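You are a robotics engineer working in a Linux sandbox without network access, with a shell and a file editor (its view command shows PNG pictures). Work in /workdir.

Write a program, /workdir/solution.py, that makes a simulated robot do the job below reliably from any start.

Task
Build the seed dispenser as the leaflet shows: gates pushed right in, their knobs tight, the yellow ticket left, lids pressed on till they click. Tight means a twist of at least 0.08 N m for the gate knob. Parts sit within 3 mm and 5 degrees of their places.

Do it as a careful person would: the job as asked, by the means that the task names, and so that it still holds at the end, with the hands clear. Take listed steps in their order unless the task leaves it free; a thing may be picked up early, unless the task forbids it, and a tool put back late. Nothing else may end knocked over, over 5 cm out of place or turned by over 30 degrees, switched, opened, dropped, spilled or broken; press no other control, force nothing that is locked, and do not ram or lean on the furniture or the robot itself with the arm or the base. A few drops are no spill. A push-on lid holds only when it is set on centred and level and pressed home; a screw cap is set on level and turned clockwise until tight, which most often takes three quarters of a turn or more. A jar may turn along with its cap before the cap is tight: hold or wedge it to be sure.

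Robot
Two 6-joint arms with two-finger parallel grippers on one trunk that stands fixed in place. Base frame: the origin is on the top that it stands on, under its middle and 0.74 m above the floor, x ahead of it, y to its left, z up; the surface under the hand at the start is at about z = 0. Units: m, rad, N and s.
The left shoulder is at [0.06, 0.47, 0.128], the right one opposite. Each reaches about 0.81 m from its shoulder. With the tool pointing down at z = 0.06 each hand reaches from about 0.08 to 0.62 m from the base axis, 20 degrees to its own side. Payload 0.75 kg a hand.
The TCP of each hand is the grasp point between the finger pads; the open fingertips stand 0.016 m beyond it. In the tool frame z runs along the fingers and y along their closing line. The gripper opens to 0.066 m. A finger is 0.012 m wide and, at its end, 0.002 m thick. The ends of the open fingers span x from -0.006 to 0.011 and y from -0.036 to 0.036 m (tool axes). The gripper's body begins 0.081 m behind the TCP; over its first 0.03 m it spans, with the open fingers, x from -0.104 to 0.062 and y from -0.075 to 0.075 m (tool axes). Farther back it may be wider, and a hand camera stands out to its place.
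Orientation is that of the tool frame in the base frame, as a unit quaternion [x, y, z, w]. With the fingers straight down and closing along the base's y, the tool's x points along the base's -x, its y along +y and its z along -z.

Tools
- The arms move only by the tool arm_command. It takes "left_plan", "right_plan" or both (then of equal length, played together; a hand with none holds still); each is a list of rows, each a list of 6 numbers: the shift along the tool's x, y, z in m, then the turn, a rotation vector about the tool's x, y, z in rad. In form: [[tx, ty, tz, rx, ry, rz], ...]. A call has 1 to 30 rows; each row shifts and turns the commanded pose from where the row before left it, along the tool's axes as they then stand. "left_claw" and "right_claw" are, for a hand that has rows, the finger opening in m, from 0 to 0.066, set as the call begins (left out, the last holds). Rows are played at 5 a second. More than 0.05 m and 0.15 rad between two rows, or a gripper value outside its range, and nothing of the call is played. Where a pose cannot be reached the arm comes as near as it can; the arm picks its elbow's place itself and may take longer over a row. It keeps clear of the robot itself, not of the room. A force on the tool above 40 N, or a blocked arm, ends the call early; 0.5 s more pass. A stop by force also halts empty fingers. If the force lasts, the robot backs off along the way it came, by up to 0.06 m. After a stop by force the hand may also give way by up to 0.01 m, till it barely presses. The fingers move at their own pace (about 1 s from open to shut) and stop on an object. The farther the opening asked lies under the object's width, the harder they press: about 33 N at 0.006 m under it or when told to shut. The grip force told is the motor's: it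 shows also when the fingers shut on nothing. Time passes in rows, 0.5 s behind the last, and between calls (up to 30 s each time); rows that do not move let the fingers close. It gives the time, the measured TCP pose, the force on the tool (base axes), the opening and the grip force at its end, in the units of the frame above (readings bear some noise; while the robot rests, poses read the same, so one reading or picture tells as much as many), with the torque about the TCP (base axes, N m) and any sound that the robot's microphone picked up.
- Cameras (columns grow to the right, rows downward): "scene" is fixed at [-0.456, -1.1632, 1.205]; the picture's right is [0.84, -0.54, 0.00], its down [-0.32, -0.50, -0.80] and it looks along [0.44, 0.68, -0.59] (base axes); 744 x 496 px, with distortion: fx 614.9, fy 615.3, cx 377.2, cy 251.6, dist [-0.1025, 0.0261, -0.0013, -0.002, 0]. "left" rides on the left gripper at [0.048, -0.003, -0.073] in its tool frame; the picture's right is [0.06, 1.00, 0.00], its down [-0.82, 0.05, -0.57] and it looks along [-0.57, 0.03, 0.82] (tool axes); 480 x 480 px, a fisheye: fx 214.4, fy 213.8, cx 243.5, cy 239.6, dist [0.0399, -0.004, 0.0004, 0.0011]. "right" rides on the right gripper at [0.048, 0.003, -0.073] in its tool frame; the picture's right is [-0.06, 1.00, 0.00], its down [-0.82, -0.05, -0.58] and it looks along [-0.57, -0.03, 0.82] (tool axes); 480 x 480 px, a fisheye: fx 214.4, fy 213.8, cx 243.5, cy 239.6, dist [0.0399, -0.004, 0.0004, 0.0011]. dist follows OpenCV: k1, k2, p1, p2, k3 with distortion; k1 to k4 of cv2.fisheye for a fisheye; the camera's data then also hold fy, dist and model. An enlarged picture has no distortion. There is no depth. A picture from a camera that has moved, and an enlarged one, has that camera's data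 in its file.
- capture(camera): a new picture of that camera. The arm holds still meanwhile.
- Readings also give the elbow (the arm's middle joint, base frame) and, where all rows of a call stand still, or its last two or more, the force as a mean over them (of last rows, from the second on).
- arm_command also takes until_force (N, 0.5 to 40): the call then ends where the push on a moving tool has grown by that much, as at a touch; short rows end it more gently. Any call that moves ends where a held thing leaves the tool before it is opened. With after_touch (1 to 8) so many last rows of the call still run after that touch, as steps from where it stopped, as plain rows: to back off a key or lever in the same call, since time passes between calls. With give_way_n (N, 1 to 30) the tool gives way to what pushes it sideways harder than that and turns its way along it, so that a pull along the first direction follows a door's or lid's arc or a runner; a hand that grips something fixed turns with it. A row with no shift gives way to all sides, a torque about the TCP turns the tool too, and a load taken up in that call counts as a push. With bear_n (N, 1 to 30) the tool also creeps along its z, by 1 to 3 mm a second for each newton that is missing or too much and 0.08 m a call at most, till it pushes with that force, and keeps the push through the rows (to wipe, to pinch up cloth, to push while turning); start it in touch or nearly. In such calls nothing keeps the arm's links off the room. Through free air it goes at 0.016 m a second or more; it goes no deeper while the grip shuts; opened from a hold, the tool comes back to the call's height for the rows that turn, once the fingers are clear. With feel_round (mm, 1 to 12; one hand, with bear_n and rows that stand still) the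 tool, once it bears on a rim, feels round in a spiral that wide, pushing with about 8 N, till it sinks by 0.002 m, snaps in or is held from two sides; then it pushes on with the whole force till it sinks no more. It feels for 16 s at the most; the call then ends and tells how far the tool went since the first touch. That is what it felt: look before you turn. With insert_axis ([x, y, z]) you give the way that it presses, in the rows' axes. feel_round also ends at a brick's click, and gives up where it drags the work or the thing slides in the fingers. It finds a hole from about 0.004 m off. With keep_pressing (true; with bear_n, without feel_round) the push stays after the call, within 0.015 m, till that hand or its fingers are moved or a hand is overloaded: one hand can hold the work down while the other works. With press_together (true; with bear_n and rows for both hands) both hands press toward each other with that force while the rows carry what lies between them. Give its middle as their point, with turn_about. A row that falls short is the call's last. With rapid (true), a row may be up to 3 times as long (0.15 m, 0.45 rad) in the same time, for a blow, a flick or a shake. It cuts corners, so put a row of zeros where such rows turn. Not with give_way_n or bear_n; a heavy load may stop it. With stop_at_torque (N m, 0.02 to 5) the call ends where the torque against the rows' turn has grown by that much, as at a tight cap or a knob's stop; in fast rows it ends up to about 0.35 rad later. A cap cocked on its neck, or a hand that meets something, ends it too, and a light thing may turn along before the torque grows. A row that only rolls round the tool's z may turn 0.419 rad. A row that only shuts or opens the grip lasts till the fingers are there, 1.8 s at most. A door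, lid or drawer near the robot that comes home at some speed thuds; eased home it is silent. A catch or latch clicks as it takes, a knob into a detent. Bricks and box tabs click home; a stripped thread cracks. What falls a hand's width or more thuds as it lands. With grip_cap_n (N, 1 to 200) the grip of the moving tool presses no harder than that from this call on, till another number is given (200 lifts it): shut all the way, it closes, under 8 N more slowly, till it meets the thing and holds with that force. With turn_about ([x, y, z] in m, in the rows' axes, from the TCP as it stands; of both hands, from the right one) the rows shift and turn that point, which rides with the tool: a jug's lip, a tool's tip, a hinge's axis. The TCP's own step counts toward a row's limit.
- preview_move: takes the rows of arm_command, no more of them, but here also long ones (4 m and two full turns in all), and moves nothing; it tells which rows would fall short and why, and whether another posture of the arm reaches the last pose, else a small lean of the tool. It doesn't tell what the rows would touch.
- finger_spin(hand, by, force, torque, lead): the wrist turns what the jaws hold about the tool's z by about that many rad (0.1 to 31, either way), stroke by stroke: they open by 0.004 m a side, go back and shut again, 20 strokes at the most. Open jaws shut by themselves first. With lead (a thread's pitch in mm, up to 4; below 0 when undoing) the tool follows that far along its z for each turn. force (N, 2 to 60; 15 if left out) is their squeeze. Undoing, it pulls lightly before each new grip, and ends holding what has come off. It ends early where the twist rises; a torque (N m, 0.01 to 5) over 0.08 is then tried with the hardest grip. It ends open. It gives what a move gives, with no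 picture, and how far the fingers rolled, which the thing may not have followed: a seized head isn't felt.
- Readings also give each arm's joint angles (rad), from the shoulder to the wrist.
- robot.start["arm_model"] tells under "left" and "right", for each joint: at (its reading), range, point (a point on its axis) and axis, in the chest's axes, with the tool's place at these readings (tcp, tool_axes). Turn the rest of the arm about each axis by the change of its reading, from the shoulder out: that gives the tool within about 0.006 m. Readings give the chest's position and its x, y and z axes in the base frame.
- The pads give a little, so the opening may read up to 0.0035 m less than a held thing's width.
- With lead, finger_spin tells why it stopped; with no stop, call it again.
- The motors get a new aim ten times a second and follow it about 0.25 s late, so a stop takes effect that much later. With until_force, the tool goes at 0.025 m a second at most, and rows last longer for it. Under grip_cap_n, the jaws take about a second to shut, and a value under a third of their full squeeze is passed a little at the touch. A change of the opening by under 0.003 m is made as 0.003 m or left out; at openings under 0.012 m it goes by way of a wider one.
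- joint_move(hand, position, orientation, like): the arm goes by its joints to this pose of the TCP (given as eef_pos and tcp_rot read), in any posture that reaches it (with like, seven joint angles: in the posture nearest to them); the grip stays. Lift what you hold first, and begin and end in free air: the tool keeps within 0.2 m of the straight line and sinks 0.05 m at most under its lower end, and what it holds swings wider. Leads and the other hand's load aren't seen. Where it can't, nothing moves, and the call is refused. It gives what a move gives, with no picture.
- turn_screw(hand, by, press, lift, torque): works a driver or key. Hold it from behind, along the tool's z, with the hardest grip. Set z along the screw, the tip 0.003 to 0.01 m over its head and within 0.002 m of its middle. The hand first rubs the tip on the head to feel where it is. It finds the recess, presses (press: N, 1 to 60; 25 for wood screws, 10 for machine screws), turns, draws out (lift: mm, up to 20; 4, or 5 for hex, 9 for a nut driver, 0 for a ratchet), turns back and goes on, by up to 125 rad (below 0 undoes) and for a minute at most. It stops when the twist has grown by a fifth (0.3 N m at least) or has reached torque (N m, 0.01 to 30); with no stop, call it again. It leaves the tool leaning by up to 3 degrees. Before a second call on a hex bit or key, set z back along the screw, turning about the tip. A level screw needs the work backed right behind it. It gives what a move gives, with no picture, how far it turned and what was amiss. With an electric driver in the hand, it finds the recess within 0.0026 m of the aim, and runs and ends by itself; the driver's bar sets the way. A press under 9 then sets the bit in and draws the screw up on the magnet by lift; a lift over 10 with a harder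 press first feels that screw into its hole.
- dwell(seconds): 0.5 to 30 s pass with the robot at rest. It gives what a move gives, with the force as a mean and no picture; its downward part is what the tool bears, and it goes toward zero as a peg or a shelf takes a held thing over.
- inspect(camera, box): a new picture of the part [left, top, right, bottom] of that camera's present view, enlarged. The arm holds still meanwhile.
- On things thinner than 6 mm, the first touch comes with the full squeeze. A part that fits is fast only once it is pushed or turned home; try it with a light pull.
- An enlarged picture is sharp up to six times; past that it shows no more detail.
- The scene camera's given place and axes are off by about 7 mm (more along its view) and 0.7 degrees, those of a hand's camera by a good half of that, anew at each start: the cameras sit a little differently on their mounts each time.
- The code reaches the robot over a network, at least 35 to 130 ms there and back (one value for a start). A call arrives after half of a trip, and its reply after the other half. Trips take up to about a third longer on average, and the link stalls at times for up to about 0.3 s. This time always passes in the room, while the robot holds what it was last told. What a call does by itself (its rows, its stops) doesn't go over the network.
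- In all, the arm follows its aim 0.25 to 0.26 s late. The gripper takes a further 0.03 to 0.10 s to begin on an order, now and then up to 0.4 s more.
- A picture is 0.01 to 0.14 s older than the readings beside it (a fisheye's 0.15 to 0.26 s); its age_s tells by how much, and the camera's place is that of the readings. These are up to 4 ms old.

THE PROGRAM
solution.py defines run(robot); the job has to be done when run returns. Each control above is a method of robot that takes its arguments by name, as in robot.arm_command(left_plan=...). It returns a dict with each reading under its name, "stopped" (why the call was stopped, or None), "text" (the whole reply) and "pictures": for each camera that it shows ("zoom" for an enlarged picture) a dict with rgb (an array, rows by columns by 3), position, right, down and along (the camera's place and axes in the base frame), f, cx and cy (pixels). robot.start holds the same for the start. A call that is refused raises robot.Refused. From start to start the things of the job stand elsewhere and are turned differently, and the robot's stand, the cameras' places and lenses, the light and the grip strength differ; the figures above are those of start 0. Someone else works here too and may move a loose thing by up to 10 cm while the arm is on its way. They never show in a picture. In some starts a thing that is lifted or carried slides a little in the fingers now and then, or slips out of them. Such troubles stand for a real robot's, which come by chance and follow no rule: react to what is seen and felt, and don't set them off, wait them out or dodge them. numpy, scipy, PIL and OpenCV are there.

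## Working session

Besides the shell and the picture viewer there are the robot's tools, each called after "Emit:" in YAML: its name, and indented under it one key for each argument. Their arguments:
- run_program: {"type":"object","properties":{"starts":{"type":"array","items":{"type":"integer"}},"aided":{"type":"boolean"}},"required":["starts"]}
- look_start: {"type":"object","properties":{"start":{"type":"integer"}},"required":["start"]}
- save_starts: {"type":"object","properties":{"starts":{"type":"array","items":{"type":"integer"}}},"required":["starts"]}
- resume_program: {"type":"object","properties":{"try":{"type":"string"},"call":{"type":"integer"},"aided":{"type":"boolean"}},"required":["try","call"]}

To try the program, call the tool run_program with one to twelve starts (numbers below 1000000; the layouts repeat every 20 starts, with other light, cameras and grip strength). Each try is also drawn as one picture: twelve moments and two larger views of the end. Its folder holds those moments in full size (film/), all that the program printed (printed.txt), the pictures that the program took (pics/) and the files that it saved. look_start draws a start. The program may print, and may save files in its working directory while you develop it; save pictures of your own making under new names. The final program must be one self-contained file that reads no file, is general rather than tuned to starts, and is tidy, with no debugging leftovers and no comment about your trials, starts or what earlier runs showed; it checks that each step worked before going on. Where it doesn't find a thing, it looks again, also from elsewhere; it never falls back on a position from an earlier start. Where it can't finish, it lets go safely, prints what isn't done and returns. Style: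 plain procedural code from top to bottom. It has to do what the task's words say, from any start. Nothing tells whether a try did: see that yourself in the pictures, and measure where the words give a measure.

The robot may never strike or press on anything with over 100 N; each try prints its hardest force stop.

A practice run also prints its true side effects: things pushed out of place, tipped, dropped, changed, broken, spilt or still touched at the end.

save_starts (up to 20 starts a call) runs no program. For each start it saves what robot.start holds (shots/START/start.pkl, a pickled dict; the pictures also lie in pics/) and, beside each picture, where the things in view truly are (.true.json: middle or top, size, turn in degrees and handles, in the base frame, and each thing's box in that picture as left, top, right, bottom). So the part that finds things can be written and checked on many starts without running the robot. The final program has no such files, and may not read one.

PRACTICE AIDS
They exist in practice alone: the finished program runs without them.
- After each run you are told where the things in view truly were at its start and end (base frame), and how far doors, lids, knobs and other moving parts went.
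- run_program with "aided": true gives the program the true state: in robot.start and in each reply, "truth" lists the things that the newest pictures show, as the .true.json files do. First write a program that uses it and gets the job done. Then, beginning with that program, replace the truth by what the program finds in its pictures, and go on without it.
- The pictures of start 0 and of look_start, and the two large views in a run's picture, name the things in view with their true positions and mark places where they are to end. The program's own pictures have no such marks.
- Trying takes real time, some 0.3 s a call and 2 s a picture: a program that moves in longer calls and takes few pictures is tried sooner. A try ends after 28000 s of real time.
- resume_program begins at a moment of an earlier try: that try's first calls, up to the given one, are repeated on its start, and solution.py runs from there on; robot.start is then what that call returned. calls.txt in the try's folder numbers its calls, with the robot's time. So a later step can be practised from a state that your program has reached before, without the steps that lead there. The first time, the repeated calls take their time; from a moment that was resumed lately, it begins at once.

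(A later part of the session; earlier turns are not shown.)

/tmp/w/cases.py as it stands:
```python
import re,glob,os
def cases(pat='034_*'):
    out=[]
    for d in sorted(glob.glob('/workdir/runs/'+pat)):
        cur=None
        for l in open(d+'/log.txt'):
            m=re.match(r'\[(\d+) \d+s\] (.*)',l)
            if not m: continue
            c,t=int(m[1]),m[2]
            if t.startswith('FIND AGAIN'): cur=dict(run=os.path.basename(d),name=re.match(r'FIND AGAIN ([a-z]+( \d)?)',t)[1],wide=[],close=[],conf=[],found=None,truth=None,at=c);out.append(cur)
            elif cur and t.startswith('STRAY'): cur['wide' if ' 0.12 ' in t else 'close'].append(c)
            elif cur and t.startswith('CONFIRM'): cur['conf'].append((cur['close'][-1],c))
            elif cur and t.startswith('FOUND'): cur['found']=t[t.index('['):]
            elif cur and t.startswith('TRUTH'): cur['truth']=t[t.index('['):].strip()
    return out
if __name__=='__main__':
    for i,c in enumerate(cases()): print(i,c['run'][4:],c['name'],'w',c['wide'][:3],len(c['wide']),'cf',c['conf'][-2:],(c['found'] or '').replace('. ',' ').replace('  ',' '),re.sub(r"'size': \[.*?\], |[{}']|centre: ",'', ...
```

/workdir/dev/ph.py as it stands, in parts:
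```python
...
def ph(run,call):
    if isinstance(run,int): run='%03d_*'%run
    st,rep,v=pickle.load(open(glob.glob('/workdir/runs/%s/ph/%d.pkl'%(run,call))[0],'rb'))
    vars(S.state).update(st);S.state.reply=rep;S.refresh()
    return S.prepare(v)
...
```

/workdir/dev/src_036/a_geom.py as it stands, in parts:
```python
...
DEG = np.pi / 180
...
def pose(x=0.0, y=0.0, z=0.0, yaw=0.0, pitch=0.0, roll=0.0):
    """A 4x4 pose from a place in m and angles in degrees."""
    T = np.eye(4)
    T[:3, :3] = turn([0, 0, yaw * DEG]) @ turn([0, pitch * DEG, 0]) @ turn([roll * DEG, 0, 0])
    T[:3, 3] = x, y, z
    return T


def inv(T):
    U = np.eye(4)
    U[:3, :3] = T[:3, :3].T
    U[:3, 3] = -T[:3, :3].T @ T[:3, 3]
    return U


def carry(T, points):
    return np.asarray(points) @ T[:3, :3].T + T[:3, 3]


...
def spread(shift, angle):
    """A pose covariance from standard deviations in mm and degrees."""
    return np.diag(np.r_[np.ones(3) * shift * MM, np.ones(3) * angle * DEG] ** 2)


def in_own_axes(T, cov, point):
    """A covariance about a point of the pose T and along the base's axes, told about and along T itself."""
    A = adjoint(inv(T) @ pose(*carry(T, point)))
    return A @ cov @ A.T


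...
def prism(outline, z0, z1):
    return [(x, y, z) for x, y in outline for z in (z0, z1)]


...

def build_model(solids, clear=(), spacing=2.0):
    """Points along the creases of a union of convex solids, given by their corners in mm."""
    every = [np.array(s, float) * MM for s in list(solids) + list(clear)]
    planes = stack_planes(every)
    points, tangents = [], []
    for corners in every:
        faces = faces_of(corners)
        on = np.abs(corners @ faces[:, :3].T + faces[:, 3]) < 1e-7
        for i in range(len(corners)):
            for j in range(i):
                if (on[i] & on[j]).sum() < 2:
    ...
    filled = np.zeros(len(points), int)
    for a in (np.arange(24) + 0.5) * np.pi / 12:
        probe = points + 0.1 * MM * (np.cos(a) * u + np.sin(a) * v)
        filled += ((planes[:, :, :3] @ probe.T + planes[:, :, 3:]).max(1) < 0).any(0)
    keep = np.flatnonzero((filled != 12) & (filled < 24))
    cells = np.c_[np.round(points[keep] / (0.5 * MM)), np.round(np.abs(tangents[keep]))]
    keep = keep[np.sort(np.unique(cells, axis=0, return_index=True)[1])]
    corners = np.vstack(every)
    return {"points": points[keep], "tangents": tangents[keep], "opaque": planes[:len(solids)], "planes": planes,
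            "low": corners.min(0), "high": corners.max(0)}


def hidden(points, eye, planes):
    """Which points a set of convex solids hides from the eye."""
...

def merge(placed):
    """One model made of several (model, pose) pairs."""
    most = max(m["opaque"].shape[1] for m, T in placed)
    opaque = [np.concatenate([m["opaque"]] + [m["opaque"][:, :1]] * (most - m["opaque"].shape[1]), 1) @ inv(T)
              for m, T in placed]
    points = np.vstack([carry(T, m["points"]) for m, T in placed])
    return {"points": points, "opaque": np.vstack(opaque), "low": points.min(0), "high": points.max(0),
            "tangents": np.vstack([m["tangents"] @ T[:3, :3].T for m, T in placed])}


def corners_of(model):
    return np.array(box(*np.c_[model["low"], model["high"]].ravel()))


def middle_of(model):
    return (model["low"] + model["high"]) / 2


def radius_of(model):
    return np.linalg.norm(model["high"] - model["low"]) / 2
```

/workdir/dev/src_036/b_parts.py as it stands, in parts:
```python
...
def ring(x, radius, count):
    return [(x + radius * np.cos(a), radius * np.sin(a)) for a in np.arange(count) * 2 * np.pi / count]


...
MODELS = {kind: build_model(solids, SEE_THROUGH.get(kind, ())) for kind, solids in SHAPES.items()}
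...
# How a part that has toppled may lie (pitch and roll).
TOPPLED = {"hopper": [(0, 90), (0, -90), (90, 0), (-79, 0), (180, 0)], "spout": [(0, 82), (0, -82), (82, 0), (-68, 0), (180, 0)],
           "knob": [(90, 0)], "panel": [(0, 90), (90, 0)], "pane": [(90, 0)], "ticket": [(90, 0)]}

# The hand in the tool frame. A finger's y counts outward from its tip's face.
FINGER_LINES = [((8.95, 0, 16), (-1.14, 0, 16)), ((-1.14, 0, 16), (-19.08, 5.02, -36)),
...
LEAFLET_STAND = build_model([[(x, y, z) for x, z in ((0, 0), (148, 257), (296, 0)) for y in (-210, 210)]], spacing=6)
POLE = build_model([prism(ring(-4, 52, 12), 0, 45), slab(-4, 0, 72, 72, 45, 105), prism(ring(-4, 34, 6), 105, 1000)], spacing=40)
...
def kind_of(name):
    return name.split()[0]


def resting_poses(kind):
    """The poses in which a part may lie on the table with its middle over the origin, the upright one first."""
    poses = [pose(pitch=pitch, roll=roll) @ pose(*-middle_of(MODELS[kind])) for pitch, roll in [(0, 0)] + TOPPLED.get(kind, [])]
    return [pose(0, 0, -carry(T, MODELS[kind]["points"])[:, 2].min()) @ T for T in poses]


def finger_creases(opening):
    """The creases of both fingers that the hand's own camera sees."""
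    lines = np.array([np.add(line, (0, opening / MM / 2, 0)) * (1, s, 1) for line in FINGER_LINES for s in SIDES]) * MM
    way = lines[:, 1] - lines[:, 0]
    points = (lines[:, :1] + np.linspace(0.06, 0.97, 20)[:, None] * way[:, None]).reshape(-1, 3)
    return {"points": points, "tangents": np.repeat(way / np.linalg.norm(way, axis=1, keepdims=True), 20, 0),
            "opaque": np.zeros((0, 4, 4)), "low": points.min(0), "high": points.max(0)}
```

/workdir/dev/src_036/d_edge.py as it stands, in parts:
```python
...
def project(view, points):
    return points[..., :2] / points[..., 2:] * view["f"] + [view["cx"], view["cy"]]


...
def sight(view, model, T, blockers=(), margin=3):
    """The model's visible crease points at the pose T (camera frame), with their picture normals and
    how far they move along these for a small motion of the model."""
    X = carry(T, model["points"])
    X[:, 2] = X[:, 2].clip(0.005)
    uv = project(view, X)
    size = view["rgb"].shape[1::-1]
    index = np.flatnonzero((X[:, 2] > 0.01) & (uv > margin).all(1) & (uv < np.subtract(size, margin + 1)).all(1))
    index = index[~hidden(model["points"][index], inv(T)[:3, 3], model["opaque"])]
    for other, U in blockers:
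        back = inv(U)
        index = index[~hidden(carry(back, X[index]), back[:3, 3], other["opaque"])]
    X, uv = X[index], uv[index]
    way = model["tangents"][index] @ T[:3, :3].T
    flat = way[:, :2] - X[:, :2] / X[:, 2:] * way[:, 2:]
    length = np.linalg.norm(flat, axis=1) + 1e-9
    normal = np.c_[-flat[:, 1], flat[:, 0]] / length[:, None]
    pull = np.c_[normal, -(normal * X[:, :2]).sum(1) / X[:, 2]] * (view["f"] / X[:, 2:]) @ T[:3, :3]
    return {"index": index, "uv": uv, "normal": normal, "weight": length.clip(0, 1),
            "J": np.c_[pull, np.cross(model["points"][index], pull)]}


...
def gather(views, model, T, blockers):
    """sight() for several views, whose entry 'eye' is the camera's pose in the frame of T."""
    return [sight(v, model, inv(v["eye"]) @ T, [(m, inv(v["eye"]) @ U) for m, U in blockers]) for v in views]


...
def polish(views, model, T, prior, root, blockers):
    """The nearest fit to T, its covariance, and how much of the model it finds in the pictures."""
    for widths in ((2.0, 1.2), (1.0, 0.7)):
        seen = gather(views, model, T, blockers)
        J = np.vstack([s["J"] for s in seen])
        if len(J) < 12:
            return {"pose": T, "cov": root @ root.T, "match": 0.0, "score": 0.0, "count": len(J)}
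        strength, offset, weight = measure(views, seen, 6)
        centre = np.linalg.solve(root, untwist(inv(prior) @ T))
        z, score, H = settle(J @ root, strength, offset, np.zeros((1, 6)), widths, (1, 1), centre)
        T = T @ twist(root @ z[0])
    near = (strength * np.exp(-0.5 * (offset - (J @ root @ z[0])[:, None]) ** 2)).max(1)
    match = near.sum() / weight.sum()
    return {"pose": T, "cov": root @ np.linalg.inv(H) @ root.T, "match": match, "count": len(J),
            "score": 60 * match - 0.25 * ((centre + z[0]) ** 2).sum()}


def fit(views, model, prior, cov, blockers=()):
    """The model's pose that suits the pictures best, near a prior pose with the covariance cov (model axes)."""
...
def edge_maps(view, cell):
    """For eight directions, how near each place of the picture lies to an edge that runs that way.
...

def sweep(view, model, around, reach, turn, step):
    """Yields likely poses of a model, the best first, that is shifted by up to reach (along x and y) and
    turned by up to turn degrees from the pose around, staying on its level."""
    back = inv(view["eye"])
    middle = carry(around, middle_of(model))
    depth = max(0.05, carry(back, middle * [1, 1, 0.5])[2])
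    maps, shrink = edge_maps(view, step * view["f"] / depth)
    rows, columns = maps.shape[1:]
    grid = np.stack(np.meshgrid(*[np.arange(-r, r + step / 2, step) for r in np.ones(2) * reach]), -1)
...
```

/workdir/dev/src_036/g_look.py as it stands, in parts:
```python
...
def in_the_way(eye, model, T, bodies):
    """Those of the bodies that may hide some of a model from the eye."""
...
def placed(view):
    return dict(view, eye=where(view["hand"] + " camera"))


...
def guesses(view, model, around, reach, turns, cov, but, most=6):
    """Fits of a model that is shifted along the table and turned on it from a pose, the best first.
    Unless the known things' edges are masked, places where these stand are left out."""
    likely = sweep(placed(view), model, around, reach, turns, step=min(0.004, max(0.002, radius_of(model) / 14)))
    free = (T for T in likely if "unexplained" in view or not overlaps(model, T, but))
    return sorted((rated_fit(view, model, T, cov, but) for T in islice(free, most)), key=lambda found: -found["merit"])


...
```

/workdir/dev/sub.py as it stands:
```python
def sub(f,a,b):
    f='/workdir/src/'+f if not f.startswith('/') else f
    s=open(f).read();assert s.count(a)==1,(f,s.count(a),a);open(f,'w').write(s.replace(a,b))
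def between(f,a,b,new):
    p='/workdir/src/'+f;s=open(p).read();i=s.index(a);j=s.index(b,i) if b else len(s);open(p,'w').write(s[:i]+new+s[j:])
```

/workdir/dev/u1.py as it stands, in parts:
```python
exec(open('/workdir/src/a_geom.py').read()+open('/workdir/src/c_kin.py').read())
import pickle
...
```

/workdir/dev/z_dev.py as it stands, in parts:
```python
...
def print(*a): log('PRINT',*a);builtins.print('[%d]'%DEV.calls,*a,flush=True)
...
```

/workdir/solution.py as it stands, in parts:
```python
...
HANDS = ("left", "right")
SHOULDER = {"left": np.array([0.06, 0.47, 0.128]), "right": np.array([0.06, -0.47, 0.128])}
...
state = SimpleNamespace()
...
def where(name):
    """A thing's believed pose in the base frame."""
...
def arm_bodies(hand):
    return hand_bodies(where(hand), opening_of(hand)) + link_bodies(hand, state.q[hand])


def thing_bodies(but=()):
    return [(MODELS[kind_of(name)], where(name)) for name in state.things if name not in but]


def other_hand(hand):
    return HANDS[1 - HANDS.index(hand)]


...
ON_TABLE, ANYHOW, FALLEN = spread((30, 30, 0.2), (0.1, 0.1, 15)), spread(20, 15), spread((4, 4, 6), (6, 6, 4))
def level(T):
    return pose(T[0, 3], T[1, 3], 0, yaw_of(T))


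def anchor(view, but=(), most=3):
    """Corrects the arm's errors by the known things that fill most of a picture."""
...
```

```bash
cd /workdir; python - <<'E'
import sys;sys.path.insert(0,'dev')
from sub import *
sub('a_geom.py','''    return {"points": points[keep], "tangents": tangents[keep], "opaque": planes[:len(solids)], "planes": planes,
            "low": corners.min(0), "high": corners.max(0)}''','''    return {"points": points[keep], "tangents": tangents[keep], "solids": every, "planes": planes,
            "opaque": planes[:len(solids)], "milky": planes[len(solids):], "low": corners.min(0), "high": corners.max(0)}''')
between('a_geom.py','def merge(placed):','def corners_of','''def merge(placed):
    """One model made of several (model, pose) pairs."""
    def stacked(key):
        most = max(m[key].shape[1] for m, T in placed)
        return np.vstack([np.concatenate([m[key]] + [m[key][:, :1]] * (most - m[key].shape[1]), 1) @ inv(T) for m, T in placed])

    points = np.vstack([carry(T, m["points"]) for m, T in placed])
    return {"points": points, "tangents": np.vstack([m["tangents"] @ T[:3, :3].T for m, T in placed]),
            "solids": [carry(T, corners) for m, T in placed for corners in m["solids"]],
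            "opaque": stacked("opaque"), "milky": stacked("milky"), "low": points.min(0), "high": points.max(0)}


''')
sub('a_geom.py','def build_model(solids, clear=(), spacing=2.0):','def build_model(solids, milky=(), spacing=2.0):')
sub('a_geom.py','list(solids) + list(clear)','list(solids) + list(milky)')
sub('b_parts.py','''"opaque": np.zeros((0, 4, 4)), "low"''','''"opaque": (), "milky": (), "low"''')
sub('b_parts.py','''PATCH = ''','''ARM_FOOT = build_model([prism(ring(0, 100, 10), 0, 60)], spacing=30)
PATCH = ''')
between('b_parts.py','TOPPLED = ','# The hand in','''TOPPLED = {"hopper": [(0, 90), (0, -90), (90, 0), (-79, 0), (180, 0)], "knob": [(90, 0)], "pane": [(90, 0)], "ticket": [(90, 0)],
           "spout": [(0, 74), (0, -74), (0, 90), (0, -90), (74, 0), (90, 0), (-60, 0), (180, 0)], "panel": [(0, 90), (90, 0)]}
# The turns after which a part looks much as before, though it isn't the same.
LOOKALIKES = {"spout": (90, 180, 270), "hopper": (180,), "gate": (180,), "bracket": (180,)}
# What has the table's colour.
WOODEN = ("panel", "block", "rack")

''')
between('b_parts.py','def resting_poses','def finger_creases','''def on_table(model, attitude):
    """The pose in which a model that is turned like this touches the table with its middle over the origin."""
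    T = attitude @ pose(*-middle_of(model))
    return pose(0, 0, -carry(T, model["points"])[:, 2].min()) @ T


def resting_poses(kind):
    """The poses in which a part may lie on the bare table, the upright one first."""
    return [on_table(MODELS[kind], pose(pitch=pitch, roll=roll)) for pitch, roll in [(0, 0)] + TOPPLED.get(kind, [])]


def leaning_poses(kind):
    """Poses in which a part may lean on something, some 25 degrees apart."""
    slopes = [(pitch, around) for pitch in range(22, 170, 23) for around in np.linspace(0, 360, round(14 * np.sin(pitch * DEG)), False)]
    return [on_table(MODELS[kind], pose(pitch=pitch) @ pose(yaw=around)) for pitch, around in slopes if kind in TOPPLED or pitch < 50]


''')
sub('d_edge.py','''    return {"index": index, "uv": uv, "normal": normal, "weight": length.clip(0, 1),
''','''    veiled = hidden(model["points"][index], inv(T)[:3, 3], model["milky"])
    return {"index": index, "uv": uv, "normal": normal, "weight": length.clip(0, 1), "plain": 1 - 0.65 * veiled,
''')
sub('d_edge.py','''    match = near.sum() / weight.sum()
''','''    plain = np.concatenate([s["plain"] for s in seen])
    match = near @ plain / (weight @ plain)
''')
between('d_edge.py','def sweep(',None,'''def sweep(view, model, arounds, reach, turn, step):
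    """Yields likely poses of a model, the best first, that is shifted by up to reach (along x and y) and
    turned by up to turn degrees from one of the poses arounds, staying on its level."""
    back = inv(view["eye"])
    depth = max(0.05, carry(back, carry(arounds[0], middle_of(model)) * [1, 1, 0.5])[2])
    maps, shrink = edge_maps(view, step * view["f"] / depth)
    rows, columns = maps.shape[1:]
    grid = np.stack(np.meshgrid(*[np.arange(-r, r + step / 2, step) for r in np.ones(2) * reach]), -1)
    shifts = (grid.reshape(-1, 2) @ back[:3, :2].T).astype(np.float32)
    sparse = dict(model, **{key: model[key][::1 + len(model["points"]) // 500] for key in ("points", "tangents")})
    wide = dict(view, f=1.0, cx=50.0, cy=50.0, rgb=np.empty((100, 100, 0)))
    turned, found = [], []
    for around in arounds:
        middle = carry(around, middle_of(model))
        radius = np.percentile(np.linalg.norm((carry(around, model["points"]) - middle)[:, :2], axis=1), 80)
        count = int(np.ceil(turn * DEG * radius / (1.3 * step)))
        turned += [pose(*middle, yaw) @ pose(*-middle) @ around for yaw in np.linspace(-turn, turn, 2 * count + 1)]
    for T in turned:
        seen = sight(wide, sparse, back @ T)
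        usable = np.flatnonzero(seen["weight"] * seen["plain"] > 0.4)
        if len(usable) < 8:
            continue
        chosen = usable[np.linspace(0, len(usable) - 1, min(len(usable), 130)).astype(int)]
        layer = np.rint(np.arctan2(seen["normal"][chosen, 1], seen["normal"][chosen, 0]) * 8 / np.pi).astype(int) % 8
        X = carry(back @ T, sparse["points"][seen["index"][chosen]]).astype(np.float32)
        scale = np.float32(view["f"] / shrink) / (X[:, 2:] + shifts[:, 2]).clip(0.01)
        u = ((X[:, :1] + shifts[:, 0]) * scale + np.float32((view["cx"] + 0.5) / shrink)).clip(0, columns - 1)
        v = ((X[:, 1:2] + shifts[:, 1]) * scale + np.float32((view["cy"] + 0.5) / shrink)).clip(0, rows - 1)
        cells = (layer[:, None].astype(np.int32) * rows + v.astype(np.int32)) * columns + u.astype(np.int32)
        score = maps.ravel()[cells].mean(0).reshape(grid.shape[:2])
        for i, j in np.argwhere((score == cv2.dilate(score, np.ones((5, 5)))) & (score > 0.4 * score.max())):
            found.append((score[i, j], grid[i, j], T))
    best = []
    for score, shift, T in sorted(found, key=lambda f: -f[0])[:600]:
        T = pose(*shift) @ T
        if all(apart(model, T, other) > 3 * step for other in best):
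            best.append(T)
            yield T


''')
sub('a_geom.py','''def radius_of(model):
    return np.linalg.norm(model["high"] - model["low"]) / 2
''','''def radius_of(model):
    return np.linalg.norm(model["high"] - model["low"]) / 2


def apart(model, T, U):
    """How far a model's points lie from each other in two poses."""
    return np.sqrt(np.mean(np.sum((carry(T, model["points"]) - carry(U, model["points"])) ** 2, 1)))
''')
sub('g_look.py','sweep(placed(view), model, around, reach','sweep(placed(view), model, [around], reach')
E
dev/build.sh; cat > /tmp/w/new.py <<'E'
import sys;sys.path.insert(0,'/workdir/dev')
from ph import *
from solution import *
def silhouette(view, bodies):
    """The pixels that some bodies cover."""
    mask, back = np.zeros(view["tone"].shape[:2], np.uint8), inv(view["eye"])
    for model, T in bodies:
        for corners in model["solids"]:
            X = carry(back @ T, corners)
            if (X[:, 2] > 0.01).mean() > 0.4:
                X[:, 2] = X[:, 2].clip(0.01)
                cv2.fillConvexPoly(mask, cv2.convexHull(project(view, X).clip(-3000, 3000).astype(np.int32)), 1)
    return mask

def grown(mask, pixels):
    return cv2.dilate(mask.astype(np.uint8), cv2.getStructuringElement(cv2.MORPH_ELLIPSE, (2 * pixels + 1,) * 2)) > 0

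def spots_at(view, pixels, height):
    """The places at some height that pixels show."""
    rays = np.concatenate([(pixels - [view["cx"], view["cy"]]) / view["f"], np.ones_like(pixels[..., :1])], -1) @ view["eye"][:3, :3].T
    return view["eye"][:3, 3] + rays * (view["eye"][2, 3] - height) / (-rays[..., 2:]).clip(1e-3)

def without_known(view, but, wooden=False):
    view = placed(view)
    view["bodies"] = thing_bodies(but) + state.furniture + arm_bodies(view["hand"])[:2] + arm_bodies(other_hand(view["hand"]))
    at = spots_at(view, np.dstack(np.meshgrid(*map(np.arange, view["tone"].shape[1::-1]))), 0)
    known = grown(silhouette(view, view["bodies"]), 4)
    view["bare"] = (np.abs(at[..., :2] - [0.36, 0.05]) < [0.42, 0.6]).all(2) & ~known
    warmth = cv2.GaussianBlur(np.log(view["rgb"].astype(np.float32) + 10) @ np.float32([1, 0, -1]), (0, 0), 1.2)
    table = np.percentile(warmth[view["bare"]], 65) if view["bare"].any() else 0.4
    odd = view["bare"] & ((warmth < 0.45 * table) | (warmth > table + 0.6)) & (view["rgb"][..., 0] < 252)
    view["strange"] = grown(~grown(~odd, 2), 2)
    view["blobs"] = cv2.connectedComponents(grown(view["strange"], 3).astype(np.uint8))[1] * view["strange"]
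    mask = np.where(wooden | grown(view["strange"], 8) | (view["rgb"][..., 0] >= 252), 1, np.where(known, 0.7, 0.3)).astype(np.float32)
    for model, T in thing_bodies(but):
        for u, v in gather([view], model, T, in_the_way(view["eye"][:3, 3], model, T, view["bodies"]))[0]["uv"]:
            cv2.circle(mask, (round(u), round(v)), 3, 0.2, -1)
    mask[(silhouette(view, state.furniture) > 0)] *= 0.5
    return dict(view, unexplained=mask)

def agreement(view, model, T):
    outline = silhouette(view, [(model, T)]) > 0
    hit = outline & view["strange"]
    touched = np.isin(view["blobs"], np.unique(view["blobs"][hit])) & grown(outline, 25)
    total = (outline & view["bare"]).sum() + (touched & ~outline).sum()
    return (hit.sum() + 0.06 * outline.sum()) / (total + 0.1 * outline.sum() + 1)

def stray_fit(view, model, T, cov, quick=False):
    blockers = in_the_way(view["eye"][:3, 3], model, T, view["bodies"])
    found = fit([view], model, T, cov, blockers)
    facing = (~hidden(model["points"], carry(inv(T), view["eye"][:3, 3]), model["opaque"])).sum()
    found['agree']=agreement(view, model, found["pose"])
    found['edge']=found["match"] * min(1, found["count"] / max(1, 0.6 * facing))
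    return dict(found, merit=found['edge']+0.3*(found['agree']-0.8))
def show(T): return np.r_[T[:3,3]*1e3,Rotation.from_matrix(T[:3,:3]).as_euler('ZYX',degrees=True)[::-1]]
def load(run,c,name):
    v=ph(run,c)
    state.furniture=[(POLE,np.eye(4)),(LEAFLET_STAND,state.furniture[1][1])]+[(ARM_FOOT,pose(*SHOULDER[h][:2])) for h in HANDS]
    anchor(v,[name],6);return without_known(v,[name],kind_of(name) in WOODEN)
def paint(v,model=None,T=None):
    im=(255*(v['rgb']/255.)**.8).astype(np.uint8);im[~v['bare']]=im[~v['bare']]*.6;f=v['strange'];im[f]=im[f]*.7+np.array([0,0,70])
    if model is not None:
        for x,y in np.round(sight(v,model,inv(v['eye'])@T)['uv']).astype(int): im[y-1:y+1,x-1:x+1]=(255,0,0)
    return np.ascontiguousarray(im[::-1,::-1])
def sheet(ims,n=4,w=400):
    from PIL import Image
    while len(ims)%n: ims.append(ims[0]*0)
    Image.fromarray(np.vstack([np.hstack(ims[i:i+n]) for i in range(0,len(ims),n)])).resize((w*n,w*len(ims)//n)).save('/tmp/a.png')
E
cat > /tmp/w/n1.py <<'E'
from new import *
from cases import cases
import time,re
C=cases();ims=[]
for k in map(int,sys.argv[1:]):
    c=C[k];name=c['name'];kind=kind_of(name);model=MODELS[kind];a,b=c['conf'][-1]
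    v1=load(c['run'],a,name);at=carry(where(name),middle_of(model));v2=load(c['run'],b,name)
    t0=time.time();cands=[]
    rests=resting_poses(kind)
    arounds=[pose(*at[:2],h)@r for r in rests for h in (0,.02)]+[pose(*at[:2])@r for r in leaning_poses(kind)]
    for v,w in ((v1,v2),(v2,v1)):
        fits=[stray_fit(v,model,T,in_own_axes(T,FALLEN,middle_of(model))) for T in islice(sweep(v,model,arounds,.028,180,.004),24)]
        kept=[]
        for r,f in sorted(enumerate(fits),key=lambda f:-f[1]['merit']):
            if all(apart(model,f['pose'],o['pose'])>.003 for o in kept) and len(kept)<6:
                kept.append(f);g=stray_fit(w,model,f['pose'],2*f['cov']+spread(2,1.5));cands.append((f['merit']+g['merit'],r,f,g))
    cands.sort(key=lambda c:-c[0]);print(k,c['run'][4:],name,'%.0fs'%(time.time()-t0),re.sub(r"'size': \[.*?\], |[{}']|centre: ",'',c['truth'] or '').split('] [')[-1][:60])
    best=cands[0][2]['pose'];shown=[]
    for m,r,f,g in cands:
        if len(shown)<3 and all(apart(model,f['pose'],o)>.006 for o in shown):
            shown.append(f['pose']);T=f['pose'];print('   %.2f r%d  %.2f %.2f | %.2f %.2f'%(m,r,f['edge'],f['agree'],g['edge'],g['agree']),(carry(T,middle_of(model))*1e3).round(),'tilt %.0f'%np.degrees(np.arccos(T[2,2])),show(T)[3:].round(),'low %.0f'%(1e3*carry(T,model['points'])[:,2].min()))
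    ims+=[paint(v1,model,best),paint(v2,model,best)]
sheet(ims,6,320)
E
cd /tmp/w; python n1.py 9 10 42 43 76 79 85 24 45 59 69 4
```

```text
9 start10 spout 1 11s centre: [0.358, -0.081, 0.031], yaw: -92.0, tilt: 74]
   1.05 r0  0.46 0.84 | 0.57 0.85 [353. -87.  31.] tilt 74 [-1. 74. -4.] low -0
   1.05 r2  0.59 0.91 | 0.42 0.82 [357. -85.  23.] tilt 72 [ -19.  -71. -163.] low -10
   0.92 r1  0.58 0.91 | 0.30 0.82 [355. -80.  28.] tilt 72 [-72.   8. -91.] low -2
10 start11 spout 1 11s centre: [0.277, -0.032, 0.026], yaw: -63.0, tilt: 60]
   1.38 r0  0.68 0.91 | 0.67 0.79 [270. -32.  25.] tilt 60 [  0. -60.  27.] low -2
   1.29 r1  0.64 0.74 | 0.65 0.89 [274. -36.  30.] tilt 60 [-60.   0. 118.] low -1
   1.18 r1  0.63 0.89 | 0.57 0.65 [270. -26.  29.] tilt 60 [ 60.   0. -62.] low -3
42 start5 spout 2 11s centre: [0.25, 0.019, 0.039], yaw: -179.0, tilt: 167]
   1.18 r2  0.55 0.91 | 0.57 0.90 [249.  21.  38.] tilt 167 [-169.    8.   93.] low -2
   0.92 r6  0.48 0.84 | 0.44 0.77 [243.  24.  36.] tilt 168 [174.  10.   2.] low -2
   0.87 r5  0.40 0.73 | 0.49 0.80 [253.  25.  36.] tilt 166 [-171.  -11. -179.] low -3
43 start5 spout 1 11s centre: [0.341, -0.211, 0.031], yaw: -52.0, tilt: 66]
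   1.18 r0  0.58 0.86 | 0.64 0.61 [ 348. -209.   27.] tilt 66 [-32. -62. 129.] low -7
   1.15 r1  0.58 0.84 | 0.63 0.57 [ 342. -209.   30.] tilt 66 [ 66. -14.  10.] low -1
   1.03 r11  0.52 0.83 | 0.58 0.55 [ 351. -207.   32.] tilt 66 [ -66.   14. -170.] low -2
76 start8 spout 2 12s centre: [0.264, -0.088, 0.031], yaw: 10.0, tilt: 44]
   1.10 r0  0.56 0.92 | 0.50 0.80 [261. -89.  31.] tilt 44 [ -0. -44. 100.] low -1
   1.01 r10  0.55 0.91 | 0.46 0.66 [266. -85.  35.] tilt 44 [ -44.   -0. -170.] low -1
   0.96 r19  0.49 0.87 | 0.47 0.75 [256. -86.  35.] tilt 44 [44.  0. 10.] low -1
79 start8 spout 2 12s centre: [0.264, -0.088, 0.031], yaw: 10.0, tilt: 44]
   1.01 r0  0.54 0.93 | 0.45 0.72 [262. -89.  32.] tilt 44 [ -0. -44. 100.] low -0
   0.90 r20  0.48 0.85 | 0.42 0.74 [256. -86.  35.] tilt 44 [44. -0.  9.] low -0
   0.88 r1  0.50 0.88 | 0.41 0.61 [266. -84.  35.] tilt 44 [ -44.    0. -170.] low -0
85 start9 spout 2 12s centre: [0.321, 0.076, 0.033], yaw: -110.0, tilt: 80]
   1.19 r0  0.56 0.82 | 0.58 0.94 [324.  79.  33.] tilt 80 [-80. -12.  31.] low -0
   1.06 r2  0.56 0.91 | 0.48 0.74 [328.  82.  29.] tilt 80 [  52.  -74. -110.] low -8
   0.97 r2  0.48 0.75 | 0.48 0.91 [333.  84.  34.] tilt 80 [  80.   12. -149.] low 1
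24 start2 hopper 2 15s centre: [0.432, -0.207, 0.036], yaw: -108.0, tilt: 79]
   0.93 r0  0.42 0.77 | 0.52 0.81 [ 429. -208.   37.] tilt 78 [  0. -78. -18.] low 1
   0.71 r22  0.41 0.81 | 0.30 0.77 [ 433. -211.   45.] tilt 79 [ -0.  79. 162.] low -0
   0.53 r11  0.29 0.79 | 0.26 0.75 [ 429. -210.   39.] tilt 71 [  4. -71. -19.] low 1
45 start5 hopper 2 17s centre: [0.457, -0.056, 0.029], yaw: -107.0, tilt: 90]
   1.09 r1  0.55 0.84 | 0.49 0.90 [457. -52.  29.] tilt 90 [-90.   0.  83.] low 0
   0.89 r9  0.33 0.88 | 0.53 0.83 [450. -51.  35.] tilt 89 [-89.   1.  81.] low 5
   0.75 r0  0.44 0.86 | 0.27 0.88 [458. -42.  29.] tilt 90 [ 90.  -0. -97.] low 0
59 start6 hopper 1 16s ]
   0.61 r0  0.34 0.40 | 0.45 0.63 [ 272. -197.   57.] tilt 180 [ 180.    0. -149.] low -1
   0.48 r1  0.27 0.36 | 0.41 0.57 [ 264. -203.   57.] tilt 179 [180.   1.  32.] low -1
   0.43 r2  0.33 0.58 | 0.29 0.40 [ 268. -198.   68.] tilt 178 [ 178.    0. -148.] low 9
69 start7 hopper 2 15s centre: [0.449, -0.071, 0.036], yaw: -81.0, tilt: 79]
   0.94 r0  0.43 0.81 | 0.46 0.93 [455. -69.  37.] tilt 79 [  1. -79.   9.] low 1
   0.73 r4  0.32 0.81 | 0.37 0.94 [457. -68.  46.] tilt 79 [  -0.   79. -171.] low 1
   0.54 r2  0.36 0.85 | 0.17 0.75 [450. -74.  50.] tilt 91 [ 180.  -89. -171.] low 7
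4 start1 hopper 1 15s centre: [0.489, -0.25, 0.037], yaw: -86.0, tilt: 2]
   0.08 r23  0.18 0.57 | 0.05 0.52 [ 609. -244.   50.] tilt 86 [86.  2. -4.] low 18
   0.06 r8  0.15 0.57 | 0.07 0.47 [ 607. -244.   39.] tilt 86 [ 49.  84. -45.] low -7
   0.05 r4  0.14 0.60 | 0.07 0.49 [ 607. -243.   54.] tilt 94 [-98. -62.   3.] low 2
```

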